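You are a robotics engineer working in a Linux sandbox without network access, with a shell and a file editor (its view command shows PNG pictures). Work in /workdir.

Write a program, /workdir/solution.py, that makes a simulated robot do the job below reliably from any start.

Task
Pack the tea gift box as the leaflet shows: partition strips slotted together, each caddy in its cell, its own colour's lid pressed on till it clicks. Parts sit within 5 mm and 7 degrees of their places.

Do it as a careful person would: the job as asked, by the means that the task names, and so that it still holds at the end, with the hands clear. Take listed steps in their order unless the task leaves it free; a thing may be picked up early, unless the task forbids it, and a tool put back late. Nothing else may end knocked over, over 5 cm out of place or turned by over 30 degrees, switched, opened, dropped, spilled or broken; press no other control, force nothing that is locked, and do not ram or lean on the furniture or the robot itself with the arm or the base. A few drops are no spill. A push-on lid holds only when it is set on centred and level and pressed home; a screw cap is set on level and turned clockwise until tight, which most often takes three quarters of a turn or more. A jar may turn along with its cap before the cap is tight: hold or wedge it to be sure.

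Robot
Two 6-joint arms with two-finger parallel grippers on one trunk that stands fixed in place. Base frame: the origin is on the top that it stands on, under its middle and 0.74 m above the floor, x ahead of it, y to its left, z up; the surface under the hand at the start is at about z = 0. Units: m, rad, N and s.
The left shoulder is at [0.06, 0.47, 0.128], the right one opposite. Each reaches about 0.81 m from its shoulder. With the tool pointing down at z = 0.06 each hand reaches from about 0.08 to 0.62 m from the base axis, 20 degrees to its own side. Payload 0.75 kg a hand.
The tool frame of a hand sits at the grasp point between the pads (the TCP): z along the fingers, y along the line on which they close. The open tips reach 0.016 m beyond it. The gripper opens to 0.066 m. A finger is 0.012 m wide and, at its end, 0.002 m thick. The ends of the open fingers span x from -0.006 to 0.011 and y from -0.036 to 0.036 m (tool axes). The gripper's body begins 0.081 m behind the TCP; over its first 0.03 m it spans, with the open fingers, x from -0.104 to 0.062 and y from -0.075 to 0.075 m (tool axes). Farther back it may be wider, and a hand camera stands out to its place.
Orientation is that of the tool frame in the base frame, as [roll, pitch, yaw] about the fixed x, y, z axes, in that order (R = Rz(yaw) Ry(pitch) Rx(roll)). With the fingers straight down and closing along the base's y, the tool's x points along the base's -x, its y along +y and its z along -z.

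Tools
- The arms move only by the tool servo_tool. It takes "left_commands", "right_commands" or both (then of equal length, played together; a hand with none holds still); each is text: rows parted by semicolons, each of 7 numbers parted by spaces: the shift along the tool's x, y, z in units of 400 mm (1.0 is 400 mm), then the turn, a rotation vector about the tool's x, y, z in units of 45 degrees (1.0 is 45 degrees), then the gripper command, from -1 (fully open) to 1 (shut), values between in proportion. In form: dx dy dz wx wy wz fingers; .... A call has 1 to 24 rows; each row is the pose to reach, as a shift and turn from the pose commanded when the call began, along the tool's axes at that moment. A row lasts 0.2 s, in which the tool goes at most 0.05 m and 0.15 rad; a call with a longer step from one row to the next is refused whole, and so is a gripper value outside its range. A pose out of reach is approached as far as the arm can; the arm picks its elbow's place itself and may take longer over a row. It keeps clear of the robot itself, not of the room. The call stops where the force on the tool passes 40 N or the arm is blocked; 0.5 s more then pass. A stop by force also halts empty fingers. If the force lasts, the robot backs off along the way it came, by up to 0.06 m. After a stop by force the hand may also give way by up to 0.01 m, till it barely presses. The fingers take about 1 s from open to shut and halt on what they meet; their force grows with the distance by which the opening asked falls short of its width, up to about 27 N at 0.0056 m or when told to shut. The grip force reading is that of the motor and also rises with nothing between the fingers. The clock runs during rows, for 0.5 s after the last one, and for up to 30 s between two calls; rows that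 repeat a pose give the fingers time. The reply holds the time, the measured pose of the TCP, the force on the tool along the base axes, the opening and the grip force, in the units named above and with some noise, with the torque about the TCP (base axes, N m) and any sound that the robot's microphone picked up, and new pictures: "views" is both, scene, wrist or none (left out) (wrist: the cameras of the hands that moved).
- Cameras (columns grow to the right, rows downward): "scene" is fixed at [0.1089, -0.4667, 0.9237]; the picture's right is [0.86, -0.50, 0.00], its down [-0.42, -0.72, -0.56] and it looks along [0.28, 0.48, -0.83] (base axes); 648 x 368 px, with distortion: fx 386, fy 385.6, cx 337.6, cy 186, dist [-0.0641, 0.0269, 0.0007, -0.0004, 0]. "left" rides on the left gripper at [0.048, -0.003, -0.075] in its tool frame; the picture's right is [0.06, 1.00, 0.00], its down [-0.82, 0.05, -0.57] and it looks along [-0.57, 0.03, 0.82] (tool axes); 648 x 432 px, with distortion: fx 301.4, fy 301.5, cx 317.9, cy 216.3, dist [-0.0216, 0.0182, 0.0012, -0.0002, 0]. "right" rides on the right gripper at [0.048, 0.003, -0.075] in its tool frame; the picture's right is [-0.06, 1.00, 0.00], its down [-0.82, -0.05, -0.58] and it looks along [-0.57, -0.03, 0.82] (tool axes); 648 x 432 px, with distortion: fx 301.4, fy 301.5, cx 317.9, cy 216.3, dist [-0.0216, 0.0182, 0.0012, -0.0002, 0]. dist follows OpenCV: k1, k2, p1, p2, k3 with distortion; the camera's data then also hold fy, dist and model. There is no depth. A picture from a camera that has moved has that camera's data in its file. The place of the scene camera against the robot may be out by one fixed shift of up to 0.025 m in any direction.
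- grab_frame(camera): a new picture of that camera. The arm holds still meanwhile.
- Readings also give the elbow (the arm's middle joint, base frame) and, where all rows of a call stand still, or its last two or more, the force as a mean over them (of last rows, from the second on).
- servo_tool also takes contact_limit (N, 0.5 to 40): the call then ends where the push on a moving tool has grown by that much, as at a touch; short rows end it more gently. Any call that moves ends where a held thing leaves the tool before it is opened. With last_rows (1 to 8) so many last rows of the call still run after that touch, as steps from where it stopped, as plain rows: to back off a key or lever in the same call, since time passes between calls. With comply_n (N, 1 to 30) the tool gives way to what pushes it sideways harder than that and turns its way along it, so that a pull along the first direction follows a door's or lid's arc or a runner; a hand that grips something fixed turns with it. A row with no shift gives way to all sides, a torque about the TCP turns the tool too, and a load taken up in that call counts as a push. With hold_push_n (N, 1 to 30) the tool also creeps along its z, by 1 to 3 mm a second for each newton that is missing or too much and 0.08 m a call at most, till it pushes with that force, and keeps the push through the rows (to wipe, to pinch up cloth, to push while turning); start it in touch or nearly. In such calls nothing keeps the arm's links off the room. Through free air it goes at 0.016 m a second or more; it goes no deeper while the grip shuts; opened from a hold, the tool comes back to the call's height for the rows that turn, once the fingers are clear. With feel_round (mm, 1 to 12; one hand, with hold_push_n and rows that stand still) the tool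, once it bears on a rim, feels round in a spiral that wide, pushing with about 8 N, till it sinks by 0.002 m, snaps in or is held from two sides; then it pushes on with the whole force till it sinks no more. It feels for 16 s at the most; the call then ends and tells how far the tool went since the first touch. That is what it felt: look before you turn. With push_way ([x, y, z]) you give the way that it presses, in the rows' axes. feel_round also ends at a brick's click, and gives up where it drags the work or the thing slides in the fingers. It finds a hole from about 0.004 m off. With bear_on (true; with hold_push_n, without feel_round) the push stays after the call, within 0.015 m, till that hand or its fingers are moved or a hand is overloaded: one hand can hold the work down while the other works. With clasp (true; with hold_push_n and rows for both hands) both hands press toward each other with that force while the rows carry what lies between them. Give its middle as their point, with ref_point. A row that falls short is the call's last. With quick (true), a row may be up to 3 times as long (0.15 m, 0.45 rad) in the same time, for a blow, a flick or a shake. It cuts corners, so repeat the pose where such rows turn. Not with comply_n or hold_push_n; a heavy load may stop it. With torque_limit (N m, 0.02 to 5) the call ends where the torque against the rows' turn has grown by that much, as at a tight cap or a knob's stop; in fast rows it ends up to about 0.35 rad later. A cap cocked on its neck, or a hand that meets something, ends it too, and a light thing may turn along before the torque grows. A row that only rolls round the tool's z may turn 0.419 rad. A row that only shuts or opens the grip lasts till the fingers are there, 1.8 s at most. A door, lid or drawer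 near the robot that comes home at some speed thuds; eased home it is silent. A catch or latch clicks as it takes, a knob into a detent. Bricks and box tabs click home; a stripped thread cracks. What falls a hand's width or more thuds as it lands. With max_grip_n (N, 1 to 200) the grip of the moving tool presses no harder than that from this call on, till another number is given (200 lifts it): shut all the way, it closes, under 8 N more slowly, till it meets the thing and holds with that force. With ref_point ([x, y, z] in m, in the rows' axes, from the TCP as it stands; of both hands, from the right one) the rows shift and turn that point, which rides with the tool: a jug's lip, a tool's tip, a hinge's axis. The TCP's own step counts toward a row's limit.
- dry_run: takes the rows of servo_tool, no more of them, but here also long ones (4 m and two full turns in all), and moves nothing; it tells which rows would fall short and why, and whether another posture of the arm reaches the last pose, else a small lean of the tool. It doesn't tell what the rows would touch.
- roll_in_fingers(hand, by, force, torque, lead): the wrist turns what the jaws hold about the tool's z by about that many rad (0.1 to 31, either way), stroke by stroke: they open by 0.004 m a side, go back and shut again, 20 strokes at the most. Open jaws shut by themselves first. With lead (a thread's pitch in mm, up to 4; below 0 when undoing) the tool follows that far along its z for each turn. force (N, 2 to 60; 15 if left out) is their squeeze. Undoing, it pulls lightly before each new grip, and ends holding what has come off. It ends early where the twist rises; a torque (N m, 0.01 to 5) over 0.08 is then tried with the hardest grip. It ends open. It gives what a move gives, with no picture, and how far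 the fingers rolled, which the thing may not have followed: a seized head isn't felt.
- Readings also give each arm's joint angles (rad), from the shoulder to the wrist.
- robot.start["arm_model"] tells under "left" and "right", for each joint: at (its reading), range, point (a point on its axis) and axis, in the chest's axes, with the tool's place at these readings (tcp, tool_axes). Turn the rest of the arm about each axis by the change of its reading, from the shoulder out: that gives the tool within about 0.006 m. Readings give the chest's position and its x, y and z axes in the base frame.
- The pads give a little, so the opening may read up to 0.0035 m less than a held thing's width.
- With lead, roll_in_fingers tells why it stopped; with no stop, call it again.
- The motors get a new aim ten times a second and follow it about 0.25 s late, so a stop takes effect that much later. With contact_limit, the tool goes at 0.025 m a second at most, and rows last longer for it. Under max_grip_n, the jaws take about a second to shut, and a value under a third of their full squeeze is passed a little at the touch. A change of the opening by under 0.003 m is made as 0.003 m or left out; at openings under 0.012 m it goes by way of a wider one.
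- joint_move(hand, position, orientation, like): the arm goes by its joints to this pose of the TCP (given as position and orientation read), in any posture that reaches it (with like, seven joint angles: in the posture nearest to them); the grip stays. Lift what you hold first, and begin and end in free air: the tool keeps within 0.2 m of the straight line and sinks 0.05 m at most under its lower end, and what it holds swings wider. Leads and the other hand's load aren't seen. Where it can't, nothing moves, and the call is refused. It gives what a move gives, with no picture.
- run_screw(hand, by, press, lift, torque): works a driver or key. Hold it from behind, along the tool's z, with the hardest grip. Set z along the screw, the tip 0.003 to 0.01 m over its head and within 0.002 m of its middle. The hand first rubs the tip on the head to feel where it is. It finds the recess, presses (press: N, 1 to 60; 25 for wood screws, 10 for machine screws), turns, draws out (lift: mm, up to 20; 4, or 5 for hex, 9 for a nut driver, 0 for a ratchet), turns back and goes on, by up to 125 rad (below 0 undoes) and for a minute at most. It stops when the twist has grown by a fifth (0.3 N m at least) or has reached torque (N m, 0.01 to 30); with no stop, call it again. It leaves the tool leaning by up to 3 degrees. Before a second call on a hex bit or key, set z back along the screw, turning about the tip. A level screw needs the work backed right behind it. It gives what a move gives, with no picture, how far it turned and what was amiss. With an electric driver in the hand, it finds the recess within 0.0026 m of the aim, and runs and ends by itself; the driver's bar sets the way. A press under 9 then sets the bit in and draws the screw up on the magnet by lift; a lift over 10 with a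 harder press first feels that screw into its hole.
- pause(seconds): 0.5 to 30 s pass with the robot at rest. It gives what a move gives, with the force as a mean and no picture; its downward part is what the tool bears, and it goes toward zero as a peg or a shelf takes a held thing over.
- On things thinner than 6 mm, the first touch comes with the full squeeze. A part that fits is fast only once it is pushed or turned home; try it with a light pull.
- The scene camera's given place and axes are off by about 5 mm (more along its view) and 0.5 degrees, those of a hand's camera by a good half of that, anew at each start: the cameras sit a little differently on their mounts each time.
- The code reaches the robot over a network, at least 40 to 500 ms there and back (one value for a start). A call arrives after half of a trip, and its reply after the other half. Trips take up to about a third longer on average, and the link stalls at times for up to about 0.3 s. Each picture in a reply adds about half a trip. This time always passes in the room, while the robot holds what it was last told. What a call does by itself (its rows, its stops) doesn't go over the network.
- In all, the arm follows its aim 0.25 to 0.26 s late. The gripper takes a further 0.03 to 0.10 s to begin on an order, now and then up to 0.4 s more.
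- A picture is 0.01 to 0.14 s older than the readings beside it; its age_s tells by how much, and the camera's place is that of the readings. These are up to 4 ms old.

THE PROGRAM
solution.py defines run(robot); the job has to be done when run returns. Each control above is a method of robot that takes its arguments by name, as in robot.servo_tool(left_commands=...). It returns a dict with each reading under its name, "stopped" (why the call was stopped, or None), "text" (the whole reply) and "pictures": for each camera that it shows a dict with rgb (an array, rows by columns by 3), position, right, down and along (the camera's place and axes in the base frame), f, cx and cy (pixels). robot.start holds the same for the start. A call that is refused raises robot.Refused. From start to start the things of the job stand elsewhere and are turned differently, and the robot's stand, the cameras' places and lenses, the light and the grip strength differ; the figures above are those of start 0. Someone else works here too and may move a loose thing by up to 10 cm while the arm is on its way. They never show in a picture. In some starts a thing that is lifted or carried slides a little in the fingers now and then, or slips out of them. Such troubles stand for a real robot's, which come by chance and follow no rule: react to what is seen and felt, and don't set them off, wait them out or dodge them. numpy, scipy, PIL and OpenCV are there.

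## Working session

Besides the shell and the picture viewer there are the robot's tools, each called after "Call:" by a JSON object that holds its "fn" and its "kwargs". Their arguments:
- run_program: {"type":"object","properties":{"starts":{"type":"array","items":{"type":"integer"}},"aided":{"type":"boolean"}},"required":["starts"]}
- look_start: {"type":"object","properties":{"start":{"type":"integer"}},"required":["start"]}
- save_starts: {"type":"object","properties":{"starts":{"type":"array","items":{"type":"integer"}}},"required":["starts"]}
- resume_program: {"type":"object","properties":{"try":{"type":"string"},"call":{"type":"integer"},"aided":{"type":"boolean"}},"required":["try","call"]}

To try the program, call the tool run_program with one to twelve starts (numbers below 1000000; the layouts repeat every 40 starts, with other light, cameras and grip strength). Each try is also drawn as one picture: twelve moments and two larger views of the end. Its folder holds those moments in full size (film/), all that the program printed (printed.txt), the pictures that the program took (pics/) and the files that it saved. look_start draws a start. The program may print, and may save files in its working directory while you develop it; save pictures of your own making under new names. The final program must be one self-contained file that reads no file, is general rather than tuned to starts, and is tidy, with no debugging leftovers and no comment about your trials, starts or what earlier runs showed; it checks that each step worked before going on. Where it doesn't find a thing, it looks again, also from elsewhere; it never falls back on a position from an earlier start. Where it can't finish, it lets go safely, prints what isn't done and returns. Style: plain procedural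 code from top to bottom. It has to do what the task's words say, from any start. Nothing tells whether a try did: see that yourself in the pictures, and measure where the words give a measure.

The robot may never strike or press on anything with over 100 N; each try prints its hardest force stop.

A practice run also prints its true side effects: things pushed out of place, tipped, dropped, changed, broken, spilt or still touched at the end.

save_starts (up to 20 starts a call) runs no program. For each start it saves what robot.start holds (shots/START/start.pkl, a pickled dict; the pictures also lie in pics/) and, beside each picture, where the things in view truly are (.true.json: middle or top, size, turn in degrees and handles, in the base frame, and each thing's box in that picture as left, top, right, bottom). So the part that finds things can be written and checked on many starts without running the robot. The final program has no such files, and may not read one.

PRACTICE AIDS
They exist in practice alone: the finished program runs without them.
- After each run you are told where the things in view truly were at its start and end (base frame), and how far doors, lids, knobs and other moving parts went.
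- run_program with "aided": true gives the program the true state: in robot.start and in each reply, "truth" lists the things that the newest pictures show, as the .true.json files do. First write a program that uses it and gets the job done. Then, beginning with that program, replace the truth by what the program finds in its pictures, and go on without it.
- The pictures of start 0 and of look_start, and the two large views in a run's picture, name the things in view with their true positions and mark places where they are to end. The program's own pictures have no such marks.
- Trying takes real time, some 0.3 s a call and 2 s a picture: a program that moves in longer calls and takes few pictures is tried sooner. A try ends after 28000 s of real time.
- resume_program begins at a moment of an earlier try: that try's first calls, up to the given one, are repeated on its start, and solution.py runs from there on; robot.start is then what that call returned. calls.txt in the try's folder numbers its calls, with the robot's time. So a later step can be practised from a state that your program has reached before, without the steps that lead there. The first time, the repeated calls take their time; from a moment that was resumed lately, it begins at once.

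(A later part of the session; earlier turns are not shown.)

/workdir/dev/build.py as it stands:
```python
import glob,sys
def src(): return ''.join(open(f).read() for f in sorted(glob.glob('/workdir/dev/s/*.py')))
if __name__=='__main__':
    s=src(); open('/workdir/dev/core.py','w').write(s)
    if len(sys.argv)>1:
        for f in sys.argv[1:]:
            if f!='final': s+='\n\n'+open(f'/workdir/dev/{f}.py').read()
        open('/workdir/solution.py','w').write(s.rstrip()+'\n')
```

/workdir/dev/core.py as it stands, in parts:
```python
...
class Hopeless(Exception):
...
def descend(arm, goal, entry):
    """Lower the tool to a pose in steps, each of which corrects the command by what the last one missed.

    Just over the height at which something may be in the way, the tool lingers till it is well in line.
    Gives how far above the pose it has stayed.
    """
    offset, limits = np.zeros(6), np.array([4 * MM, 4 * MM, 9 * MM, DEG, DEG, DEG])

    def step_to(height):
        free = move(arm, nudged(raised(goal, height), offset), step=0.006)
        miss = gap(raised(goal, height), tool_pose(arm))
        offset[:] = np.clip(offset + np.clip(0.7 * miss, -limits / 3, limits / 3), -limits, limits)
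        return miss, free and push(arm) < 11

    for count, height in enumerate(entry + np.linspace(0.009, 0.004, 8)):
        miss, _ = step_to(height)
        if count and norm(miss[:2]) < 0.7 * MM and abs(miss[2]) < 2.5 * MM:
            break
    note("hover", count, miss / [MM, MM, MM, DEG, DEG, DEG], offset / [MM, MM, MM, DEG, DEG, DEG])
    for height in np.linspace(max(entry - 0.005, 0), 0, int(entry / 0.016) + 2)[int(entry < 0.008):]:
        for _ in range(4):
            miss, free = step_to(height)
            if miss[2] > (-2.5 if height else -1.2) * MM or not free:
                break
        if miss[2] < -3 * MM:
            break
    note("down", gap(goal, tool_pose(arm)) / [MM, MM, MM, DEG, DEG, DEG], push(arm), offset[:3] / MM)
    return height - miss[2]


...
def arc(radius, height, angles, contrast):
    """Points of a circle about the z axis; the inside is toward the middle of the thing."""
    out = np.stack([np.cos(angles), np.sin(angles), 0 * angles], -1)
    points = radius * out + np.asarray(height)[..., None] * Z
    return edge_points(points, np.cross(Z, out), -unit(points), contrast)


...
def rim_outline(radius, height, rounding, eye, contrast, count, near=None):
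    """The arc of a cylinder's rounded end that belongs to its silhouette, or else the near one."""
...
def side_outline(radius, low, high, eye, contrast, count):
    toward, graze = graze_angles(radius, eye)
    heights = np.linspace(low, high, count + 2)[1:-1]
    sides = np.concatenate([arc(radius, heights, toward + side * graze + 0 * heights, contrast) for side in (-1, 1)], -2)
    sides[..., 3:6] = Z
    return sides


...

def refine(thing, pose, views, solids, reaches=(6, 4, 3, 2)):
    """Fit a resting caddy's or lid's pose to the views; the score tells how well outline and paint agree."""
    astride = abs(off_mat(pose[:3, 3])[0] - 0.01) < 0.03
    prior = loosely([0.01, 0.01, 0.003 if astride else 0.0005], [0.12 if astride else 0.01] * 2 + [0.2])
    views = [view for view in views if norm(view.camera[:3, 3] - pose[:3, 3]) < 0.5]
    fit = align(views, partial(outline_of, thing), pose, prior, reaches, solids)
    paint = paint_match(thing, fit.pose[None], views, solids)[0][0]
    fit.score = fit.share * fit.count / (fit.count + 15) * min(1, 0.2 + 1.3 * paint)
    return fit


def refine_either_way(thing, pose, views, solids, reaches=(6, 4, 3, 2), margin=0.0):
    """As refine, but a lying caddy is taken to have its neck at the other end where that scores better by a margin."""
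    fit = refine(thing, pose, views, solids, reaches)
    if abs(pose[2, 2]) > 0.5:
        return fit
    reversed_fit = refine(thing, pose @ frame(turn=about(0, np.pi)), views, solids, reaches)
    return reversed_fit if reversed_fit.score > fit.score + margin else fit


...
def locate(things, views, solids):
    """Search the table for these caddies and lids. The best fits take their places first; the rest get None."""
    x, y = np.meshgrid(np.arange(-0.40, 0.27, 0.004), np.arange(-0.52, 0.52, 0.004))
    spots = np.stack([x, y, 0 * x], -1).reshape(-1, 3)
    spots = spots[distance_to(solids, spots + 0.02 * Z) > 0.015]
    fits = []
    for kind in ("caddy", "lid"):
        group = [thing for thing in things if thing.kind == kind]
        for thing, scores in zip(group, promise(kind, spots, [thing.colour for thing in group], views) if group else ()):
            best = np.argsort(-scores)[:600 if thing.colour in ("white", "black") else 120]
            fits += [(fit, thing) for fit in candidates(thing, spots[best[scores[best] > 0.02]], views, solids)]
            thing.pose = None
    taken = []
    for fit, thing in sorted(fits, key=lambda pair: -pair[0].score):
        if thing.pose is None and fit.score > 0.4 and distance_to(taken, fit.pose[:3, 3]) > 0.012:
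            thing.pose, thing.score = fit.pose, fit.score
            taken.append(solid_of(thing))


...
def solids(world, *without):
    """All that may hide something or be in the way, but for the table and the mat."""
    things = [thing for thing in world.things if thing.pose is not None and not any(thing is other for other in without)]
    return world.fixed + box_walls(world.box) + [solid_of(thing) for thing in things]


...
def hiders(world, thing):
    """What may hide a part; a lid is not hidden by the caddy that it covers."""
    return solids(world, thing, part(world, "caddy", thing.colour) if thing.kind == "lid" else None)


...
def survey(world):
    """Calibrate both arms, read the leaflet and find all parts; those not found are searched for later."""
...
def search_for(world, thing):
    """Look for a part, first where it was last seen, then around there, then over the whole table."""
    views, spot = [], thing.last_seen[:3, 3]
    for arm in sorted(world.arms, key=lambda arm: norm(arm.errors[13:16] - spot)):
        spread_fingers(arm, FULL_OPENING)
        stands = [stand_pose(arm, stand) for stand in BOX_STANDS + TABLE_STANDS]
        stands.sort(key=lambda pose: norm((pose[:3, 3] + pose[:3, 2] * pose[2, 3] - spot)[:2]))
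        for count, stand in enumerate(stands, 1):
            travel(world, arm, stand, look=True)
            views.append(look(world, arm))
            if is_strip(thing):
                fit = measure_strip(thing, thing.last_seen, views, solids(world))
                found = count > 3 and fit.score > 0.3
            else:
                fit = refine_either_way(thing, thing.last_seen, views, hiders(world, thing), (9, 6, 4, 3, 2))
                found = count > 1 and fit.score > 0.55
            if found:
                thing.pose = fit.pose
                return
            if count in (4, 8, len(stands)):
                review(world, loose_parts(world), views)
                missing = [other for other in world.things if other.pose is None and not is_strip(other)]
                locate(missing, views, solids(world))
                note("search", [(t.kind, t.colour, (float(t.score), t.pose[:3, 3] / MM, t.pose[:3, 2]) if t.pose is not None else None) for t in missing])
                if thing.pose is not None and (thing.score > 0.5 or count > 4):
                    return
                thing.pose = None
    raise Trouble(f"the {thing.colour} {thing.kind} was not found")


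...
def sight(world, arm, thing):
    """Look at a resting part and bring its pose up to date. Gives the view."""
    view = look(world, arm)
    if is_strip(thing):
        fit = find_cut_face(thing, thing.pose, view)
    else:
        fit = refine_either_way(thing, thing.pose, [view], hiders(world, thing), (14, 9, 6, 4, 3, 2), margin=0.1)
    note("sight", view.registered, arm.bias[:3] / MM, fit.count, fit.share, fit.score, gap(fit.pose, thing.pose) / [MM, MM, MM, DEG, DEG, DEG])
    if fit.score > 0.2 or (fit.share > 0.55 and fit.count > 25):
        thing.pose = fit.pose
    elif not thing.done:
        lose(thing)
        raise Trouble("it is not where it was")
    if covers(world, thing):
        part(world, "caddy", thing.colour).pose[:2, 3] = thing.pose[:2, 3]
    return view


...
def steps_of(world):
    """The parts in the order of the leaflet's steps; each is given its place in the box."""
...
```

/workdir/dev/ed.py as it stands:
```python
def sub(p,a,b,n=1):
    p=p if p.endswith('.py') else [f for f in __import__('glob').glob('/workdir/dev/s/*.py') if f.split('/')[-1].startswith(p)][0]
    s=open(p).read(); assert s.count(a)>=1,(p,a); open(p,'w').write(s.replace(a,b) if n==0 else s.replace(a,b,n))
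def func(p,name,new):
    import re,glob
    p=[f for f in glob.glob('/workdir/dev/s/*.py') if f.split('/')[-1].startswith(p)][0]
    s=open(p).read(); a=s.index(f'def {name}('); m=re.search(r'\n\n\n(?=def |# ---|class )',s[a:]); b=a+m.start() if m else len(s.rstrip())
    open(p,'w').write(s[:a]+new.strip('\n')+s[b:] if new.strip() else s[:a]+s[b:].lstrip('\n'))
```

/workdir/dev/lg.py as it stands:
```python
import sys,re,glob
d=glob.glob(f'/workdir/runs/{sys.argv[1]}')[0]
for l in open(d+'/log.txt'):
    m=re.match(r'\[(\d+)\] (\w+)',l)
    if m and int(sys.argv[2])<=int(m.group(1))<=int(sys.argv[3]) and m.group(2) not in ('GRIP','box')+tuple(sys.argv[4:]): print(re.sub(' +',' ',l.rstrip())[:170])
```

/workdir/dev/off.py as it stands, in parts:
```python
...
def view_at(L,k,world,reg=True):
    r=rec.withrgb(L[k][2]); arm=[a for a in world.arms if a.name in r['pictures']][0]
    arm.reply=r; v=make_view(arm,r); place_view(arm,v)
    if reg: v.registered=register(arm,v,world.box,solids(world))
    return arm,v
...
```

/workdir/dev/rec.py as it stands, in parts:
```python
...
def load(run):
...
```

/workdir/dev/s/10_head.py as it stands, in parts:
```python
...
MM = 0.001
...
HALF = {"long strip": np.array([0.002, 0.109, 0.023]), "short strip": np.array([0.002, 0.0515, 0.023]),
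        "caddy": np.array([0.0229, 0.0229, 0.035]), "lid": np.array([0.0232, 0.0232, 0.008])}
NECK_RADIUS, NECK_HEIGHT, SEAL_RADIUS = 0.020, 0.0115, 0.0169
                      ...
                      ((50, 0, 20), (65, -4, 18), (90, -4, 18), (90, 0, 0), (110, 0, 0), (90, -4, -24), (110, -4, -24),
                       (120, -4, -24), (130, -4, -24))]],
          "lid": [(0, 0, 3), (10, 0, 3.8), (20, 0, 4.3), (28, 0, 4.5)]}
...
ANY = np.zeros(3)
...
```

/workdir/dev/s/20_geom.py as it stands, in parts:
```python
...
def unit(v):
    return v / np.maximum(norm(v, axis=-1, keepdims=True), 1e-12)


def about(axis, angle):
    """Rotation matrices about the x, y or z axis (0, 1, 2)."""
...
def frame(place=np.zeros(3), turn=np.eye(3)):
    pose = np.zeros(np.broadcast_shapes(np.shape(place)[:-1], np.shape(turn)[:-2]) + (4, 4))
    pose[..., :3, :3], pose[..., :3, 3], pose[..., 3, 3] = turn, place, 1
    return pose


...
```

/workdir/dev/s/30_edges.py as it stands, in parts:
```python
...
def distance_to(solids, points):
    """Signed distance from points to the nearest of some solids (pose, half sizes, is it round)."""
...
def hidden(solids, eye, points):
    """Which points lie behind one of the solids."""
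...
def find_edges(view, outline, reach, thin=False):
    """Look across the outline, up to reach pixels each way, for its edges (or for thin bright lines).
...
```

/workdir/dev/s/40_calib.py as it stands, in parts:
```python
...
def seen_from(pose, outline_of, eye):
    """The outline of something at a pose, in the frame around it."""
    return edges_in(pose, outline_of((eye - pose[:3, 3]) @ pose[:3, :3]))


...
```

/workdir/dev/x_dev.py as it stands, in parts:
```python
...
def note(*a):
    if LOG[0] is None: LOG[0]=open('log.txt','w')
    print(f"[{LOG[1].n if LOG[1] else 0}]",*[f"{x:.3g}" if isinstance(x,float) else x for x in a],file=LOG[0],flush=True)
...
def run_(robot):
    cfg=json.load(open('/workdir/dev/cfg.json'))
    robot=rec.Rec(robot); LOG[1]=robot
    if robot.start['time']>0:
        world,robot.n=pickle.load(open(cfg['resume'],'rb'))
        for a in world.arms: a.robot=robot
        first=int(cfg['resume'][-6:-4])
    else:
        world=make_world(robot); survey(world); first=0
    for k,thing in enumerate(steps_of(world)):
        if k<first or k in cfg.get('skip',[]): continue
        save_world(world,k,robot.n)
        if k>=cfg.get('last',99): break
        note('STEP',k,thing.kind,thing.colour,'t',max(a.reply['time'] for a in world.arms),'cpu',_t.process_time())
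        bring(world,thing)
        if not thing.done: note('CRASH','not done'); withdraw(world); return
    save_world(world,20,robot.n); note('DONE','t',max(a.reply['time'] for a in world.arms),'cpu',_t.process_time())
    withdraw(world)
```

```bash
cd /workdir/dev; cat > t_neck5.py <<'E'
from off import *
FL=frame(turn=about(0,np.pi)); FB=frame(-NECK_HEIGHT*Z,about(0,np.pi))
def neck_outline(eye):
    half=HALF['caddy'][2]
    parts=[side_outline(NECK_RADIUS,half-NECK_HEIGHT,half,eye,ANY,5), rim_outline(NECK_RADIUS,half,MM,eye,ANY,20)]
    if unit(eye-half*Z)[2]>0.25: parts.append(arc(SEAL_RADIUS,half,np.arange(20)*np.pi/10,ANY))
    return np.concatenate(parts)
def neck_score(pose,views,solids):
    body=(pose@frame(-NECK_HEIGHT/2*Z),HALF['caddy']-(NECK_HEIGHT/2)*Z-MM,True)
    a=b=c=n=0
    for view in views:
        eye=view.camera[:3,3]
        if norm(eye-pose[:3,3])>.5: continue
        o=seen_from(pose,neck_outline,eye); o=o[~hidden(solids+[body],eye,o[:,:3])]
        pts,_,miss,st=find_edges(view,o,2)
        a+=np.sum(np.minimum(st/25,1)*(np.abs(miss)<1.2)); n+=len(pts)
    return a/(n+10)
if __name__=='__main__':
  for f in sorted(glob.glob('/workdir/tmp/neck_*.pkl')):
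    run,t,pose,V,S,sol=pickle.load(open(f,'rb'))
    if (abs(pose[2,2])>.5)!=(len(sys.argv)>1): continue
    for v in V+S: v.image=np.float32(v.image)
    if run.endswith('start14') and t.colour=='black': pose=refine(t,t.pose@FB,V,sol).pose
    out=[]
    for views in [V]+[[s] for s in S]:
        F=[refine(t,p,views,sol,(9,6,4,3,2)) for p in ((pose,pose@FL,pose@FB) if len(sys.argv)==1 else (pose,pose@FL))]
        out.append('/'.join(f"{f.score:.2f}" for f in F)+' n '+'/'.join(f"{neck_score(f.pose,views,sol):.2f}" for f in F))
    print(run[2:3],run[9:],t.colour[:3],' | '.join(out))
E
python t_neck5.py; python t_neck5.py 1 | head -24
```

```text
2 11 pur 0.91/0.40/0.66 n 0.72/0.50/0.23 | 0.81/0.40/0.69 n 0.29/0.46/0.12 | 0.78/0.39/0.66 n 0.28/0.38/0.08
2 11 whi 0.93/0.62/0.67 n 0.57/0.56/0.18 | 0.84/0.57/0.74 n 0.40/0.54/0.04 | 0.83/0.43/0.69 n 0.43/0.46/0.00
2 13 pur 0.66/0.44/0.41 n 0.53/0.50/0.32
2 14 bla 0.67/0.52/0.65 n 0.70/0.51/0.25
2 14 pur 0.88/0.40/0.51 n 0.70/0.50/0.21
2 14 yel 0.90/0.36/0.66 n 0.63/0.49/0.38
2 19 bla 0.80/0.61/0.57 n 0.74/0.46/0.17 | 0.42/0.38/0.31 n 0.15/0.37/0.10 | 0.54/0.49/0.52 n 0.42/0.38/0.04
2 19 pur 0.86/0.38/0.69 n 0.65/0.44/0.25 | 0.49/0.25/0.43 n 0.44/0.37/0.07 | 0.67/0.25/0.56 n 0.32/0.40/0.09
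2 34 bla 0.66/0.48/0.54 n 0.57/0.29/0.38 | 0.56/0.49/0.50 n 0.28/0.46/0.07 | 0.59/0.43/0.57 n 0.23/0.36/0.10
2 34 ora 0.60/0.49/0.47 n 0.34/0.74/0.17 | 0.62/0.38/0.67 n 0.42/0.47/0.29 | 0.73/0.39/0.59 n 0.53/0.42/0.12
2 34 whi 0.76/0.52/0.68 n 0.52/0.26/0.20 | 0.25/0.32/0.48 n 0.28/0.02/0.08 | 0.05/0.05/0.07 n 0.04/0.02/0.01
2 9 pur 0.93/0.40/0.66 n 0.75/0.51/0.33 | 0.74/0.43/0.50 n 0.37/0.40/0.11 | 0.71/0.40/0.56 n 0.40/0.02/0.10
4 12 whi 0.92/0.61/0.75 n 0.65/0.44/0.27 | 0.78/0.52/0.54 n 0.45/0.41/0.09 | 0.80/0.48/0.61 n 0.43/0.04/0.07
4 13 pur 0.63/0.43/0.42 n 0.54/0.47/0.29 | 0.82/0.35/0.45 n 0.49/0.37/0.05 | 0.81/0.33/0.54 n 0.42/0.34/0.07
4 14 bla 0.75/0.46/0.62 n 0.76/0.50/0.25 | 0.46/0.34/0.50 n 0.61/0.17/0.16 | 0.62/0.36/0.58 n 0.56/0.39/0.16
4 14 pur 0.84/0.38/0.50 n 0.67/0.47/0.21 | 0.59/0.36/0.67 n 0.23/0.45/0.26 | 0.66/0.46/0.66 n 0.05/0.48/0.19
4 14 yel 0.90/0.40/0.67 n 0.64/0.53/0.39 | 0.83/0.34/0.44 n 0.46/0.22/0.21 | 0.83/0.33/0.42 n 0.24/0.22/0.21
4 2 ora 0.87/0.62/0.70 n 0.79/0.64/0.28 | 0.80/0.37/0.64 n 0.40/0.38/0.12 | 0.80/0.34/0.76 n 0.35/0.38/0.06
4 34 bla 0.66/0.48/0.52 n 0.57/0.29/0.36 | 0.60/0.41/0.43 n 0.34/0.30/0.09 | 0.62/0.43/0.65 n 0.37/0.39/0.07
4 34 ora 0.60/0.52/0.46 n 0.33/0.74/0.14 | 0.51/0.54/0.49 n 0.51/0.47/0.08 | 0.59/0.37/0.57 n 0.49/0.41/0.05
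4 34 whi 0.75/0.54/0.69 n 0.49/0.29/0.21 | 0.73/0.52/0.42 n 0.28/0.44/0.03 | 0.77/0.41/0.62 n 0.29/0.37/0.04
4 4 whi 0.88/0.63/0.71 n 0.67/0.41/0.24 | 0.85/0.57/0.69 n 0.47/0.53/0.10 | 0.83/0.59/0.44 n 0.39/0.48/0.05
4 5 ora 0.82/0.54/0.59 n 0.61/0.56/0.27 | 0.81/0.39/0.44 n 0.49/0.46/0.06 | 0.72/0.36/0.51 n 0.41/0.40/0.07
4 5 whi 0.90/0.64/0.67 n 0.51/0.36/0.27 | 0.72/0.36/0.56 n 0.34/0.27/0.17 | 0.75/0.40/0.58 n 0.39/0.22/0.07
4 7 bla 0.75/0.52/0.50 n 0.65/0.44/0.30 | 0.73/0.33/0.64 n 0.50/0.42/0.12 | 0.72/0.35/0.62 n 0.53/0.46/0.09
2 11 bla 0.82/0.60 n 0.91/0.00 | 0.67/0.45 n 0.56/0.00 | 0.67/0.31 n 0.59/0.00
2 11 yel 0.91/0.74 n 0.65/0.28 | 0.79/0.62 n 0.65/0.27 | 0.74/0.42 n 0.60/0.00
2 13 bla 0.80/0.56 n 0.89/0.32
2 13 whi 0.92/0.56 n 0.61/0.40 | 0.86/0.60 n 0.62/0.00 | 0.86/0.55 n 0.54/0.00
2 13 yel 0.73/0.52 n 0.64/0.45 | 0.86/0.60 n 0.58/0.00 | 0.86/0.56 n 0.51/0.00
2 14 whi 0.93/0.55 n 0.59/0.33
2 19 whi 0.92/0.67 n 0.67/0.49 | 0.86/0.60 n 0.53/0.00 | 0.86/0.57 n 0.47/0.00
2 19 yel 0.92/0.57 n 0.74/0.33 | 0.79/0.36 n 0.58/0.25 | 0.74/0.26 n 0.57/0.02
2 34 yel 0.77/0.42 n 0.58/0.16 | 0.72/0.45 n 0.58/0.08 | 0.67/0.38 n 0.61/0.00
2 6 bla 0.77/0.62 n 0.81/0.29 | 0.71/0.56 n 0.59/0.00
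2 6 whi 0.88/0.59 n 0.66/0.38 | 0.86/0.57 n 0.49/0.00 | 0.86/0.56 n 0.48/0.00
2 6 yel 0.89/0.50 n 0.70/0.19 | 0.56/0.30 n 0.39/0.09 | 0.52/0.38 n 0.49/0.00
2 8 bla 0.70/0.43 n 0.75/0.35 | 0.68/0.46 n 0.60/0.00 | 0.68/0.39 n 0.55/0.00
2 8 whi 0.86/0.51 n 0.53/0.13 | 0.86/0.57 n 0.46/0.00 | 0.86/0.60 n 0.49/0.00
2 8 yel 0.92/0.49 n 0.65/0.19 | 0.79/0.33 n 0.60/0.16 | 0.74/0.29 n 0.58/0.00
2 9 bla 0.62/0.41 n 0.90/0.20 | 0.64/0.41 n 0.66/0.00 | 0.62/0.46 n 0.51/0.00
2 9 whi 0.96/0.64 n 0.68/0.55 | 0.86/0.59 n 0.50/0.00 | 0.86/0.60 n 0.52/0.00
2 9 yel 0.91/0.75 n 0.84/0.31 | 0.61/0.62 n 0.63/0.29 | 0.53/0.39 n 0.60/0.00
4 0 bla 0.70/0.42 n 0.83/0.41 | 0.65/0.62 n 0.66/0.00 | 0.01/0.01 n 0.06/0.00
4 0 whi 0.94/0.66 n 0.63/0.63 | 0.86/0.62 n 0.43/0.00 | 0.86/0.56 n 0.51/0.00
4 0 yel 0.81/0.58 n 0.67/0.32 | 0.86/0.61 n 0.55/0.00 | 0.86/0.52 n 0.51/0.00
4 10 bla 0.30/0.48 n 0.23/0.00 | 0.19/0.20 n 0.20/0.00
4 10 whi 0.83/0.59 n 0.58/0.18 | 0.77/0.54 n 0.49/0.00 | 0.86/0.59 n 0.47/0.00
4 10 yel 0.90/0.52 n 0.55/0.60 | 0.54/0.40 n 0.56/0.00 | 0.52/0.36 n 0.57/0.00
```

```bash
cd /workdir/dev; python lg.py 024_start0 358 385 hover grip | cut -c1-120; echo; python lg.py 024_start13 325 350 hover grip| cut -c1-120; echo;  python lg.py 024_start34 632 660 hover grip| cut -c1-120; echo; python lg.py 024_start10 322 345 hover grip| cut -c1-120
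```

```text
[364] down [-0.2 -0.8 -1.2 -0.1 0.3 0.1] 4.5 [ 0.9 -1.5 -0.1]
[365] press 8 11.7 [ 0.4 -0.5 0.6 -0. -0.1 0.1]
[366] press 12 14.9 [ 0.6 -0.1 0.9 0.1 -0.3 0.1]
[367] press 16 21.2 [ 1. 0.4 1.8 0.2 -0.2 0.1] snap
[370] sight True [0.1 0.1 0.1] 56 0.696 0.549 [-1. -1.4 0.1 0. -0. -0. ]
[370] TROUBLE it does not sit right
[370] plan lid yellow right (32,-34,92 h-60 l-0 r0) (30,-30,92 h-75 l-0 r-0)
[371] sight True [0.4 0.4 0. ] 56 0.804 0.634 [ 0.2 2.2 -0. -0.1 -0. -0. ]
[372] sight True [0.1 0.2 0.3] 56 0.911 0.718 [-0.3 0.5 -0.1 0. 0. 0. ]
[379] down [ 0. -0.1 -0.1 -0.1 -0. -0.3] 3.5 [-0.1 0.3 -0.9]
[380] width 0.0462 26.7
[383] put True [ 0.2 0.3 0.1 -0. -0. 0. ]

[326] sight True [-0.2 0. -0. ] 56 0.714 0.563 [-0.7 0.6 0.1 0.1 -0. 0. ]
[331] down [-1.4 -0.6 -1.2 -0.3 0.5 0.1] 8.3 [-2.1 -0.3 -1.9]
[332] press 8 11.8 [-0.2 1.2 0.1 0.3 0.1 0.1]
[333] press 12 19.2 [ 0.1 1.1 0.3 0.4 0. -0. ]
[334] press 16 21 [ 1. 2. 0.8 0.7 -0.1 0.1] snap
[337] sight True [ 0.2 -0.1 0.1] 56 0.714 0.563 [-0.9 -1.1 -0.2 0. 0.1 0. ]
[337] TROUBLE it does not sit right
[337] plan lid yellow right (22,-26,92 h105 l0 r0) (28,-23,92 h60 l0 r-0)
[338] sight True [ 0.2 0.2 -0.3] 56 0.714 0.563 [ 1.5 0.9 0.1 0.1 -0. -0. ]
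[339] sight True [ 0.2 0.1 -0.3] 56 0.75 0.592 [ 0.1 -0.5 -0.2 -0. 0.1 0.1]
[343] down [ 0.3 0.9 2.5 0.1 -0.2 0. ] 4.5 [-0.7 0.5 -0.5]
[344] width 0.0459 25.7
[347] put True [ 0.1 0. -0.1 -0. 0. -0. ]

[632] width 0.0463 28.9
[636] put True [ 0.3 -0.1 0.2 0.1 0.1 0. ]
[641] down [ 0.6 0. -0.1 -0. 0. -0.1] 5.9 [ 1.8 -1.3 -1.9]
[644] sight True [ 0.6 -0.2 0.4] 56 0.375 0.248 [-4.3 2.5 0. -0. -0. 0. ]
[644] TROUBLE it does not sit right
[644] plan lid blue left (-31,27,93 h-60 l10 r0) (-25,24,93 h-45 l10 r0)
[646] sight True [0.1 0.3 0.4] 56 0.625 0.493 [ 1.5 -2.3 0.2 -0. 0. -0. ]
[647] sight True [0.1 0.3 0.5] 54 0.63 0.493 [-0.2 0.5 0.1 -0.1 0.1 -0. ]
[654] down [-0.9 -0.6 0.1 0.1 0.3 0.2] 4.4 [-0.8 -0. 0.8]
[655] width 0.0458 28.7
[658] put True [ 0.1 0.1 0.2 -0.1 0.1 -0. ]

[325] down [-0.9 0. -0.9 -0.1 0.4 -0.4] 2.8 [-1.4 1.2 -0.3]
[326] press 8 4.9 [ 0.6 1.8 -0.7 0.5 0. -0.3]
[327] press 12 9.4 [ 1.1 2.3 -0.5 0.6 -0.1 -0.3]
[328] press 16 8.9 [ 2.7 3.9 -0.7 1. -0.5 -0.2]
[329] press 20 13.8 [ 1.5 2.9 0.4 1.4 -0.7 -0.2]
[330] press 24 15.7 [ 2.3 2.9 0.9 1.9 -1. -0.1] snap
[333] sight True [ 0.2 0.1 -0. ] 55 0.782 0.614 [-1.9 -2.6 0. -0. 0. 0. ]
[333] TROUBLE it does not sit right
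[333] plan lid orange left (24,25,94 h-60 l28 r0) (28,29,94 h-120 l28 r0)
[335] sight True [0.3 0.2 0. ] 55 0.673 0.529 [-0. 3.1 -0. -0.1 0. -0. ]
[336] sight True [-0.1 0. 0.2] 56 0.607 0.479 [ 0.2 -0. -0.2 0.1 0. 0. ]
[343] down [-1.2 -0.8 -0.3 -0.1 0.4 0.2] 5.3 [-0.1 -0. -0.8]
[344] width 0.0462 32.6
```

```bash
cd /workdir/dev; python lg.py 024_start10 520 560 hover grip down| cut -c1-170; echo; python lg.py 024_start12 670 692 hover grip down| cut -c1-170; echo; python lg.py 024_start7 261 261 hover grip down| cut -c1-170;  python lg.py 024_start7 500 510 hover grip down| cut -c1-170; grep -h found /workdir/runs/024_start{10,12,7}/log.txt
```

```text
[523] sight True [-0.2 -0. -0. ] 67 0.746 0.61 [-0.4 -0.5 0. 0. 0.1 0. ]
[523] STEP 15 caddy black t 987 cpu 42.4
[523] plan caddy black right (68,-342,76 h15 l20 r0) (-27,-80,81 h45 l20 r-0)
[524] sight True [0.2 0.3 0.1] 66 0.242 0.176 [ 0.1 -1. 0. 0. 0. -0. ]
[524] TROUBLE it is not where it was
[528] search [('caddy', 'black', (0.4064643187503079, array([129.9, -44. , 20.8]), array([ 0., -1., -0.])))]
[532] search [('caddy', 'black', (0.42214253940554547, array([-364.1, -47.4, 22.9]), array([1., 0., 0.])))]
[532] plan caddy black left (-335,-46,28 h3 l-40 r-0) (-104,-98,72 h-30 l50 r-0)
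[534] sight False [ 0. 0. -0.] 45 0.556 0.0833 [-3.7 5.9 -0. -0. 0. -4. ]
[534] TROUBLE something has been moved
[536] TROUBLE no hand can take it there
[541] search [('caddy', 'black', None)]
[545] search [('caddy', 'black', None)]
[550] search [('caddy', 'black', None)]
[555] search [('caddy', 'black', (0.5328697426907291, array([-200.5, 297.3, 37.9]), array([-0.2, -0.1, 1. ])))]
[555] plan caddy black left (-204,296,70 h17 l13 r0) (-148,97,75 h-60 l-0 r0)
[556] sight True [-0.1 -0.1 0.2] 96 0.677 0.479 [-1.9 -1.6 -1.8 -0.1 -0.5 -0.2]
[557] sight True [-0.3 -0.2 0.1] 96 0.698 0.412 [-0.5 -0.1 -1.3 -0.5 1.8 0. ]

[670] sight True [-0. -0.4 0.1] 74 0.959 0.798 [ 0.7 -0.2 -0.1 -0.1 0.1 -0. ]
[670] STEP 16 lid white t 1.33e+03 cpu 89.8
[670] plan lid white right (-206,-106,25 h-180 l9 r-0) (-26,80,94 h45 l20 r0)
[671] sight True [-0.1 -0. -0.2] 63 1 0.808 [-0.3 -0.7 0.2 0.2 0.1 0.1]
[672] sight True [-0.3 -0.1 0.2] 56 1 0.789 [ 0.8 0.2 3. -0.1 0.2 -0. ]
[673] sight True [ 0. -0. 0.3] 56 0.179 0.141 [-2.1 -2.6 -1.3 1.6 -3.2 0.9]
[673] TROUBLE it is not where it was
[680] search [('lid', 'white', None)]
[684] search [('lid', 'white', (0.5247524752475248, array([-296. , -107. , 7.9]), array([-0., -0., 1.])))]
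[684] plan lid white left (-297,-109,22 h-120 l10 r0) (-26,78,93 h-45 l10 r0)
[686] sight True [ 0.2 0.3 -0.2] 92 0.978 0.841 [ 0.3 0.9 -0. -0.3 -0.1 -0.3]
[687] sight True [-0.1 0. -0.1] 56 0.893 0.704 [-5.1 6.3 0.3 -0.1 0. -0. ]
[687] TROUBLE something has been moved
[689] plan lid white left (-298,-99,21 h30 l-0 r-0) (-24,77,92 h-45 l-0 r0)
[690] sight True [ 0. 0.1 -0. ] 96 1 0.865 [-0.1 -0.1 0.1 0. 0.1 -0.1]
[692] sight True [ 0.1 0.2 -0. ] 56 1 0.789 [-0.8 -0.7 0.1 0. -0. 0. ]

[261] sight True [0.1 0.3 0.2] 56 1 0.789 [ 0.1 0.2 0.3 0. -0. -0. ]
[261] moved lid white 0.5 [ 2.4 2.7 0.5 1.6 -2.1 0.3]
[503] sight True [-0.1 -0.2 0.2] 72 0.972 0.805 [-2. 0.3 -0.1 -0.2 0.2 0. ]
[503] STEP 16 lid white t 838 cpu 50.6
[503] plan lid white right (-186,-281,25 h108 l20 r-8) (-28,81,94 h45 l20 r-0)
[504] sight True [-0.2 -0. 0. ] 68 1 0.811 [-0.1 -0.6 0.1 0.2 -0.1 0.3]
[505] sight True [0.1 0.2 0.3] 56 1 0.789 [ -1.8 -3.8 4.9 -1.8 -11.5 -1.8]
[505] TROUBLE something has been moved
[507] plan lid white right (-190,-284,30 h179 l1 r-0) (-28,80,94 h44 l20 r-0)
[508] sight True [-0.2 -0.1 0.1] 69 1 0.821 [ 0. 0. 0. 0.1 -0.1 0.2]
[509] sight True [-0.2 0.1 0.2] 56 0.964 0.761 [ 0.4 1.3 0.7 0.1 -0.8 0.1]
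[510] sight True [-0.2 0. 0.2] 56 1 0.789 [ 0. 0. -0.5 0. -0.7 0. ]
[32] found [('cred', 0.68), ('corange', 0.8), ('cyellow', 0.86), ('cgreen', 0.64), ('cwhite', 0.85), ('cblue', 0.58), ('cpurple', 0.62), ('cblack', 0.52), ('lred', 0.91), ('lorange', 0.91), ('lyellow', 0.89), ('lgreen', 0.87), ('lwhite', 0.83), ('lblue', 0.86), ('lpurple', 0.9), ('lblack', 0.88)]
[32] found [('cred', 0.88), ('corange', 0.82), ('cyellow', 0.94), ('cgreen', 0.71), ('cwhite', 0.89), ('cblue', 0.72), ('cpurple', 0.77), ('cblack', 0.81), ('lred', 0.95), ('lorange', 0.93), ('lyellow', 0.81), ('lgreen', 0.9), ('lwhite', 0.79), ('lblue', 0.87), ('lpurple', 0.86), ('lblack', 0.89)]
[32] found [('cred', 0.79), ('corange', 0.91), ('cyellow', 0.93), ('cgreen', 0.65), ('cwhite', 0.94), ('cblue', 0.66), ('cpurple', 0.69), ('cblack', 0.76), ('lred', 0.9), ('lorange', 0.94), ('lyellow', 0.9), ('lgreen', 0.88), ('lwhite', 0.83), ('lblue', 0.85), ('lpurple', 0.88), ('lblack', 0.88)]
```

```bash
cd /workdir/dev; cat ed.py; cat > e1.py <<'E'
from ed import *
func('60','refine_either_way','''def neck_match(pose, views, solids):
    """How sharply the views show the edges of a caddy's neck and seal where this pose has them, from 0 to 1."""
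    half = HALF["caddy"][2]

    def neck(eye):
        seal = arc(SEAL_RADIUS, half, np.arange(20 * (unit(eye - half * Z)[2] > 0.25)) * np.pi / 10, ANY)
        return np.r_[side_outline(NECK_RADIUS, half - NECK_HEIGHT, half, eye, ANY, 5),
                     rim_outline(NECK_RADIUS, half, MM, eye, ANY, 20), seal]

    body = pose @ frame(-NECK_HEIGHT / 2 * Z), HALF["caddy"] - NECK_HEIGHT / 2 * Z - MM, True
    sharpness = [np.zeros(10)]
    for view in near_to(pose, views):
        outline = seen_from(pose, neck, view.camera[:3, 3])
        *_, miss, strength = find_edges(view, outline[~hidden(solids + [body], view.camera[:3, 3], outline[:, :3])], 2)
        sharpness.append(np.minimum(strength / 25, 1) * (np.abs(miss) < 1.2))
    return np.concatenate(sharpness).mean()


def refine_either_way(thing, pose, views, solids, reaches=(6, 4, 3, 2)):
    """As refine, but a caddy may have its neck at the other end; one that shows no neck scores less."""
    def reversed_fit(start, shift):
        return refine(thing, start @ frame(-shift * Z, about(0, np.pi)), views, solids, reaches)

    fit = refine(thing, pose, views, solids, reaches)
    if thing.kind == "lid":
        return fit
    fit = max(fit, reversed_fit(pose, 0.0), key=lambda fit: fit.score + 0.04 * fit.pose[2, 2])
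    # The painted body of a lying caddy looks the same either way round, with its shadow for a neck.
    fits = [fit] + ([reversed_fit(fit.pose, NECK_HEIGHT)] if abs(pose[2, 2]) < 0.5 else [])
    necks = [neck_match(other.pose, views, solids) * (other.score >= 0.7 * fit.score) for other in fits]
    fit = fits[np.argmax(necks)]
    fit.score *= min(1, 0.4 + 1.5 * max(necks))
    return fit
''')
sub('60','''    views = [view for view in views if norm(view.camera[:3, 3] - pose[:3, 3]) < 0.5]
    fit = align''','''    views = near_to(pose, views)
    fit = align''')
sub('60','''def refine(thing,''','''def near_to(pose, views):
    return [view for view in views if norm(view.camera[:3, 3] - pose[:3, 3]) < 0.5]


def refine(thing,''')
sub('60','distance_to(taken, fit.pose[:3, 3]) > 0.012','distance_to(taken, np.r_[fit.pose[:2, 3], 0.012]) > 0.012')
sub('80','''fit = refine_either_way(thing, thing.pose, [view], hiders(world, thing), (14, 9, 6, 4, 3, 2), margin=0.1)''','''fit = refine(thing, thing.pose, [view], hiders(world, thing), (14, 9, 6, 4, 3, 2))
        if thing.kind == "caddy" and fit.pose[2, 2] > 0.5 and neck_match(fit.pose, [view], hiders(world, thing)) < 0.15:
            fit.score = fit.share = 0.0
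        if thing.kind == "caddy": note("neck", neck_match(fit.pose, [view], hiders(world, thing)), fit.pose[2, 2])''')
sub('80','''(thing.score > 0.5 or count > 4):''','''(thing.score > 0.5 or len(views) == 2 * len(stands)):''')
sub('50','''        miss, _ = step_to(height)
        if count and norm(miss[:2]) < 0.7 * MM and abs(miss[2]) < 2.5 * MM:''','''        miss, free = step_to(height)
        if count and ((norm(miss[:2]) < 0.7 * MM and abs(miss[2]) < 2.5 * MM) or not free):''')
E
python e1.py; python build.py; cat t_search.py | head -30; ls /workdir/shots | wc -l
```

```text
def sub(p,a,b,n=1):
    p=p if p.endswith('.py') else [f for f in __import__('glob').glob('/workdir/dev/s/*.py') if f.split('/')[-1].startswith(p)][0]
    s=open(p).read(); assert s.count(a)>=1,(p,a); open(p,'w').write(s.replace(a,b) if n==0 else s.replace(a,b,n))
def func(p,name,new):
    import re,glob
    p=[f for f in glob.glob('/workdir/dev/s/*.py') if f.split('/')[-1].startswith(p)][0]
    s=open(p).read(); a=s.index(f'def {name}('); m=re.search(r'\n\n\n(?=def |# ---|class )',s[a:]); b=a+m.start() if m else len(s.rstrip())
    open(p,'w').write(s[:a]+new.strip('\n')+s[b:] if new.strip() else s[:a]+s[b:].lstrip('\n'))
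from t_dim import *
import sys
def draw(V,things):
    im=np.uint8(V.image[...,::-1]).copy()
    for th in things:
        if th.pose is None: continue
        ol=edges_in(th.pose,outline_of(th,apply(inv(th.pose),V.camera[None,:3,3])[0])); p,d=project(V,ol[:,:3])
        for q in p[(d>.02)&(abs(p).max(1)<2000)]: cv2.circle(im,tuple(np.int32(q*16)),11,(255,0,255) if th.colour=='green' else (0,255,0),-1,cv2.LINE_AA,4)
    return im
if __name__=='__main__':
  for s in sys.argv[1:]:
    o,T=survey(f'/workdir/runs/012_start{s}'); Th=things_of(T); Vs=o['left'][1]+o['right'][1]
    t=time.time(); lay,sc,leaf=read_leaflet(Vs); print(s,''.join(c[0] for c in lay),round(sc,2),leaf[0][1,3].round(3),f'{time.time()-t:.1f}s')
    sol=box_walls()+[leaf]+[(frame([x,0,.031]),HALF[k],False) for k in HOLDERS for x in HOLDERS[k]]+[(frame(o[h][0].errors[13:16]*[1,1,0]),np.array([.09,.09,.02]),True) for h in o]
    F=[Record(kind=kind,colour=c) for kind in ('caddy','lid') for c in PAINT]
    t=time.time(); locate(F,Vs,sol); line_=[f'{time.time()-t:.1f}s']
    for th in F:
        if th.pose is None: line_.append(th.colour+' none'); continue
        tr=[x for x in Th if x.kind==th.kind and x.colour==th.colour]
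        line_.append(f"{th.colour[:3]} {th.score:.2f} t{np.degrees(np.arccos(th.pose[2,2])):.0f}"+(f"/{tr[0].t['tilt']} e{norm(tr[0].pose[:3,3]-th.pose[:3,3])*1000:.1f}" if tr else ''))
    print('|'.join(line_),flush=True)
    mont([draw(Vs[k],F) for k in (5,9,11,18,22,24)],3,f'/workdir/tmp/s{s}.png')
40
```

```bash
cd /workdir/dev; rm /workdir/tmp/neck_*.pkl; cat > t_loc.py <<'E'
from off import *
import time
for d in sorted(sum((glob.glob(f'/workdir/runs/{a}') for a in sys.argv[1:]),[])):
    run=d.split('/')[-1]
    w,n=pickle.load(open(d+'/w00.pkl','rb')); L=rec.load(d)
    V=[view_at(L,k,w)[1] for k in range(1,n+1) if L[k][2].get('pictures')]
    T={}
    for k in range(n+1):
        for t in L[k][2].get('truth') or []: T[(t['name'],tuple(np.round(t['centre'],2)))]=t
    T=list(T.values())
    off=np.array([t for t in T if 'long' in t['name']][0]['centre'])-[0.097,0,0.031]
    th=w.things[4:]
    for t in th: t.pose=None
    t0=time.time(); locate(th,V,solids(w)); out=[f'{time.time()-t0:.0f}s']
    for t in th:
        if t.pose is None: out.append(f'{t.kind[0]}{t.colour[:3]} NONE'); continue
        c=[x for x in T if x['name']==('tea caddy' if t.kind=='caddy' else f'{t.colour} caddy lid')]
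        if not c: out.append(f'{t.kind[0]}{t.colour[:3]} ?{t.score:.2f}'); continue
        tt=min(c,key=lambda x:norm(np.array(x['centre'])-off-t.pose[:3,3])); e=norm(np.array(tt['centre'])-off-t.pose[:3,3])/MM
        tilt=np.degrees(np.arccos(t.pose[2,2]))
        if e>3.5 or abs(tilt-tt.get('tilt',0))>7 or t.score<.55 or tilt>45: out.append(f"{t.kind[0]}{t.colour[:3]} s{t.score:.2f} e{e:.0f} t{tilt:.0f}/{tt.get('tilt',0)}"+(f" h{np.degrees(np.arctan2(t.pose[1,2],t.pose[0,2])):.0f}" if tilt>45 else ''))
    print(run,' | '.join(out),flush=True)
E
(python t_loc.py '022_*' > /workdir/tmp/l1.txt &  python t_loc.py '024_*' > /workdir/tmp/l2.txt; wait); cat /workdir/tmp/l1.txt /workdir/tmp/l2.txt
```

```text
022_start11 13s | cwhi s0.92 e1 t90/90 h-5 | cpur s0.93 e1 t90/90 h90 | lwhi ?0.88 | lblu ?0.81 | lpur ?0.91 | lbla ?0.93
022_start13 16s | cpur s0.59 e1 t90/90 h179 | lblu ?0.89 | lpur ?0.88 | lbla ?0.94
022_start14 16s | cyel s0.89 e1 t90/90 h-7 | cpur s0.86 e1 t90/90 h93 | cbla s0.74 e2 t90/90 h-178 | lwhi ?0.83 | lblu ?0.91 | lpur ?0.91 | lbla ?0.86
022_start19 15s | cpur s0.84 e0 t89/90 h91 | cbla s0.81 e1 t90/90 h-176 | lblu ?0.91 | lpur ?0.90 | lbla ?0.91
022_start34 15s | cora s0.63 e1 t90/90 h177 | cwhi s0.71 e1 t90/90 h91 | cbla s0.66 e1 t90/90 h173 | lwhi ?0.87 | lblu ?0.90 | lpur ?0.83 | lbla ?0.86
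022_start6 16s | cgre s0.53 e1 t0/0 | lpur ?0.85 | lbla ?0.87
022_start8 14s | lwhi ?0.88 | lblu ?0.89 | lpur ?0.89 | lbla ?0.91
022_start9 14s | cpur s0.93 e0 t89/90 h87 | lwhi ?0.90 | lblu ?0.92 | lpur ?0.89 | lbla ?0.90
024_start0 16s | lblu ?0.91 | lpur ?0.82 | lbla ?0.92
024_start1 13s | lblu ?0.87 | lpur ?0.81 | lbla ?0.80
024_start10 14s | cbla s0.50 e1 t1/0 | lblu ?0.87 | lpur ?0.90 | lbla ?0.88
024_start12 14s | cwhi s0.90 e0 t90/90 h8 | lblu ?0.87 | lpur ?0.87 | lbla ?0.88
024_start13 14s | cpur s0.60 e0 t90/90 h179 | lblu ?0.87 | lpur ?0.90 | lbla ?0.93
024_start14 17s | cyel s0.89 e0 t90/90 h-7 | cpur s0.84 e1 t90/90 h93 | cbla s0.74 e2 t90/90 h-178 | lwhi ?0.81 | lblu ?0.93 | lpur ?0.93 | lbla ?0.86
024_start2 14s | cora s0.89 e1 t90/90 h177 | lwhi ?0.88 | lblu ?0.87 | lpur ?0.88 | lbla ?0.91
024_start3 16s | cgre s0.49 e1 t0/0 | cpur s0.49 e0 t13/13 | lwhi ?0.91 | lblu ?0.92 | lpur ?0.86 | lbla ?0.90
024_start34 14s | cora s0.57 e1 t90/90 h177 | cwhi s0.73 e1 t90/90 h91 | cbla s0.62 e3 t95/90 h173 | lwhi ?0.83 | lblu ?0.91 | lpur ?0.86 | lbla ?0.86
024_start4 15s | cwhi s0.87 e1 t90/90 h-0 | lwhi ?0.91 | lblu ?0.93 | lpur ?0.88 | lbla ?0.85
024_start5 14s | cora s0.85 e1 t90/90 h174 | cwhi s0.89 e1 t90/90 h1 | lwhi ?0.91 | lblu ?0.89 | lpur ?0.92 | lbla ?0.87
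024_start7 14s | cbla s0.76 e1 t90/90 h-177 | lwhi ?0.93 | lblu ?0.85 | lpur ?0.89 | lbla ?0.87
```

```bash
cd /workdir/dev; python - <<'E'
from ed import *
sub('x_dev.py',"""survey(world); first=0
""","""survey(world); first=0
        if cfg.get('flip'):
            keep=[t for t in world.things[4:12] if abs(t.pose[2,2])<.5][:1]
            for t in keep: t.pose=t.pose@frame(-NECK_HEIGHT*Z,about(0,np.pi))
            cfg['skip']=[k for k,t in enumerate(steps_of(world)) if k>3 and t is not keep[0]]
""")
sub('10','''(120, -4, -24), (130, -4, -24))]],''','''(120, -4, -24), (130, -4, -24), (155, 0, -24))]],''')
E
echo '{"flip":1}' > cfg.json; python build.py x_dev
```

```text
(no output)
```

Call:
{"fn": "run_program", "kwargs": {"starts": [2,7,4], "aided": true}}

```text
start 2: the program ran to its end; ended at 491 s after 219 calls; force stops 0; side effects: none; picture: runs/025_start2/film.png
truly, at the start (base frame, m): long partition strip middle [0.497, -0.05, 0.031], turned -90.0 degrees; short partition strip middle [0.234, -0.05, 0.031], turned -90.0 degrees; short partition strip middle [0.272, -0.05, 0.031], turned -90.0 degrees; short partition strip middle [0.31, -0.05, 0.031], turned -90.0 degrees; tea caddy middle [0.372, 0.196, 0.043], turned -102.0 degrees; tea caddy middle [0.175, 0.115, 0.023], turned -93.0 degrees; tea caddy middle [0.375, 0.305, 0.043], turned -81.0 degrees; tea caddy middle [0.452, 0.12, 0.043], turned -102.0 degrees; tea caddy middle [0.49, 0.19, 0.043], turned -26.0 degrees; tea caddy middle [0.372, 0.12, 0.043], turned -78.0 degrees; tea caddy middle [0.284, 0.212, 0.043], turned -124.0 degrees; tea caddy middle [0.276, 0.365, 0.035], turned 85.0 degrees; red caddy lid middle [0.372, -0.22, 0.016], turned -90.0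 degrees; orange caddy lid middle [0.265, -0.387, 0.016], turned -169.0 degrees; yellow caddy lid middle [0.214, -0.28, 0.015], turned -160.0 degrees; green caddy lid middle [0.479, -0.283, 0.016], turned -89.0 degrees
truly, at the end (base frame, m): long partition strip middle [0.399, -0.05, 0.035], turned -90.0 degrees; short partition strip middle [0.4, -0.104, 0.035], turned -180.0 degrees; short partition strip middle [0.399, 0.004, 0.035], turned 0.0 degrees; short partition strip middle [0.399, -0.051, 0.035], turned 180.0 degrees; tea caddy middle [0.372, 0.196, 0.043], turned -102.0 degrees; tea caddy middle [0.425, -0.023, 0.047], turned 123.0 degrees; tea caddy middle [0.375, 0.305, 0.043], turned -81.0 degrees; tea caddy middle [0.452, 0.12, 0.043], turned -102.0 degrees; tea caddy middle [0.49, 0.19, 0.043], turned -26.0 degrees; tea caddy middle [0.372, 0.12, 0.043], turned -78.0 degrees; tea caddy middle [0.284, 0.212, 0.043], turned -124.0 degrees; tea caddy middle [0.276, 0.365, 0.035], turned 85.0 degrees; red caddy lid middle [0.372, -0.22, 0.016], turned -90.0 degrees; orange caddy lid middle [0.265, -0.387, 0.016], turned -169.0 degrees; yellow caddy lid middle [0.213, -0.28, 0.015], turned -160.0 degrees; green caddy lid middle [0.479, -0.283, 0.016], turned -89.0 degrees
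orange caddy: it is not where it was
orange caddy: it is not where it was

start 7: the program ran to its end; ended at 357 s after 180 calls; force stops 0; side effects: none; picture: runs/025_start7/film.png
truly, at the start (base frame, m): long partition strip middle [0.447, 0.0, 0.031], turned -90.0 degrees; short partition strip middle [0.184, 0.0, 0.031], turned -90.0 degrees; short partition strip middle [0.222, 0.0, 0.031], turned -90.0 degrees; short partition strip middle [0.26, 0.0, 0.031], turned -90.0 degrees; tea caddy middle [0.305, 0.238, 0.043], turned 164.0 degrees; tea caddy middle [0.148, 0.181, 0.039], turned -145.0 degrees; tea caddy middle [0.383, 0.357, 0.043], turned 101.0 degrees; tea caddy middle [0.428, 0.179, 0.043], turned -110.0 degrees; tea caddy middle [0.454, 0.267, 0.043], turned -100.0 degrees; tea caddy middle [0.322, 0.17, 0.043], turned -78.0 degrees; tea caddy middle [0.183, 0.262, 0.043], turned 98.0 degrees; tea caddy middle [0.124, 0.336, 0.023], turned 93.0 degrees; red caddy lid middle [0.331, -0.158, 0.016], turned 83.0 degrees; orange caddy lid middle [0.227, -0.353, 0.016], turned 87.0 degrees; yellow caddy lid middle [0.241, -0.148, 0.016], turned 12.0 degrees; green caddy lid middle [0.349, -0.389, 0.014], turned -165.0 degrees
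truly, at the end (base frame, m): long partition strip middle [0.35, 0.001, 0.035], turned -90.0 degrees; short partition strip middle [0.349, -0.053, 0.035], turned 180.0 degrees; short partition strip middle [0.349, 0.054, 0.035], turned 0.0 degrees; short partition strip middle [0.35, 0.0, 0.035], turned 0.0 degrees; tea caddy middle [0.305, 0.238, 0.043], turned 164.0 degrees; tea caddy middle [0.148, 0.181, 0.039], turned -145.0 degrees; tea caddy middle [0.383, 0.357, 0.043], turned 101.0 degrees; tea caddy middle [0.428, 0.179, 0.043], turned -110.0 degrees; tea caddy middle [0.454, 0.267, 0.043], turned -100.0 degrees; tea caddy middle [0.322, 0.17, 0.043], turned -78.0 degrees; tea caddy middle [0.183, 0.262, 0.043], turned 98.0 degrees; tea caddy middle [0.323, -0.08, 0.047], turned 104.0 degrees; red caddy lid middle [0.331, -0.158, 0.016], turned 83.0 degrees; orange caddy lid middle [0.227, -0.353, 0.016], turned 87.0 degrees; yellow caddy lid middle [0.241, -0.148, 0.016], turned 12.0 degrees; green caddy lid middle [0.349, -0.389, 0.014], turned -165.0 degrees
black caddy: it is not where it was

start 4: the program ran to its end; ended at 536 s after 249 calls; force stops 0; side effects: none; picture: runs/025_start4/film.png
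truly, at the start (base frame, m): long partition strip middle [0.497, 0.0, 0.031], turned -90.0 degrees; short partition strip middle [0.234, 0.0, 0.031], turned -90.0 degrees; short partition strip middle [0.272, 0.0, 0.031], turned -90.0 degrees; short partition strip middle [0.31, 0.0, 0.031], turned -90.0 degrees; tea caddy middle [0.46, 0.339, 0.043], turned -68.0 degrees; tea caddy middle [0.218, 0.154, 0.043], turned 106.0 degrees; tea caddy middle [0.461, 0.246, 0.043], turned -104.0 degrees; tea caddy middle [0.452, 0.17, 0.043], turned -102.0 degrees; tea caddy middle [0.582, 0.258, 0.023], turned 90.0 degrees; tea caddy middle [0.377, 0.198, 0.043], turned 89.0 degrees; tea caddy middle [0.242, 0.316, 0.043], turned -79.0 degrees; tea caddy middle [0.292, 0.246, 0.043], turned -90.0 degrees; red caddy lid middle [0.372, -0.17, 0.016], turned -90.0 degrees; orange caddy lid middle [0.226, -0.144, 0.016], turned -108.0 degrees; yellow caddy lid middle [0.261, -0.264, 0.016], turned -43.0 degrees; green caddy lid middle [0.485, -0.235, 0.016], turned -94.0 degrees
truly, at the end (base frame, m): long partition strip middle [0.401, 0.0, 0.035], turned -90.0 degrees; short partition strip middle [0.401, -0.054, 0.035], turned 180.0 degrees; short partition strip middle [0.402, 0.053, 0.035], turned 0.0 degrees; short partition strip middle [0.401, 0.0, 0.035], turned -1.0 degrees; tea caddy middle [0.46, 0.339, 0.043], turned -68.0 degrees; tea caddy middle [0.218, 0.154, 0.043], turned 106.0 degrees; tea caddy middle [0.461, 0.246, 0.043], turned -104.0 degrees; tea caddy middle [0.452, 0.17, 0.043], turned -102.0 degrees; tea caddy middle [0.375, 0.079, 0.047], turned -112.0 degrees; tea caddy middle [0.377, 0.198, 0.043], turned 89.0 degrees; tea caddy middle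 [0.242, 0.316, 0.043], turned -79.0 degrees; tea caddy middle [0.292, 0.246, 0.043], turned -90.0 degrees; red caddy lid middle [0.372, -0.17, 0.016], turned -90.0 degrees; orange caddy lid middle [0.226, -0.144, 0.016], turned -108.0 degrees; yellow caddy lid middle [0.261, -0.264, 0.016], turned -43.0 degrees; green caddy lid middle [0.485, -0.235, 0.016], turned -94.0 degrees
white caddy: it is not where it was
white caddy: it slipped out of the fingers
```

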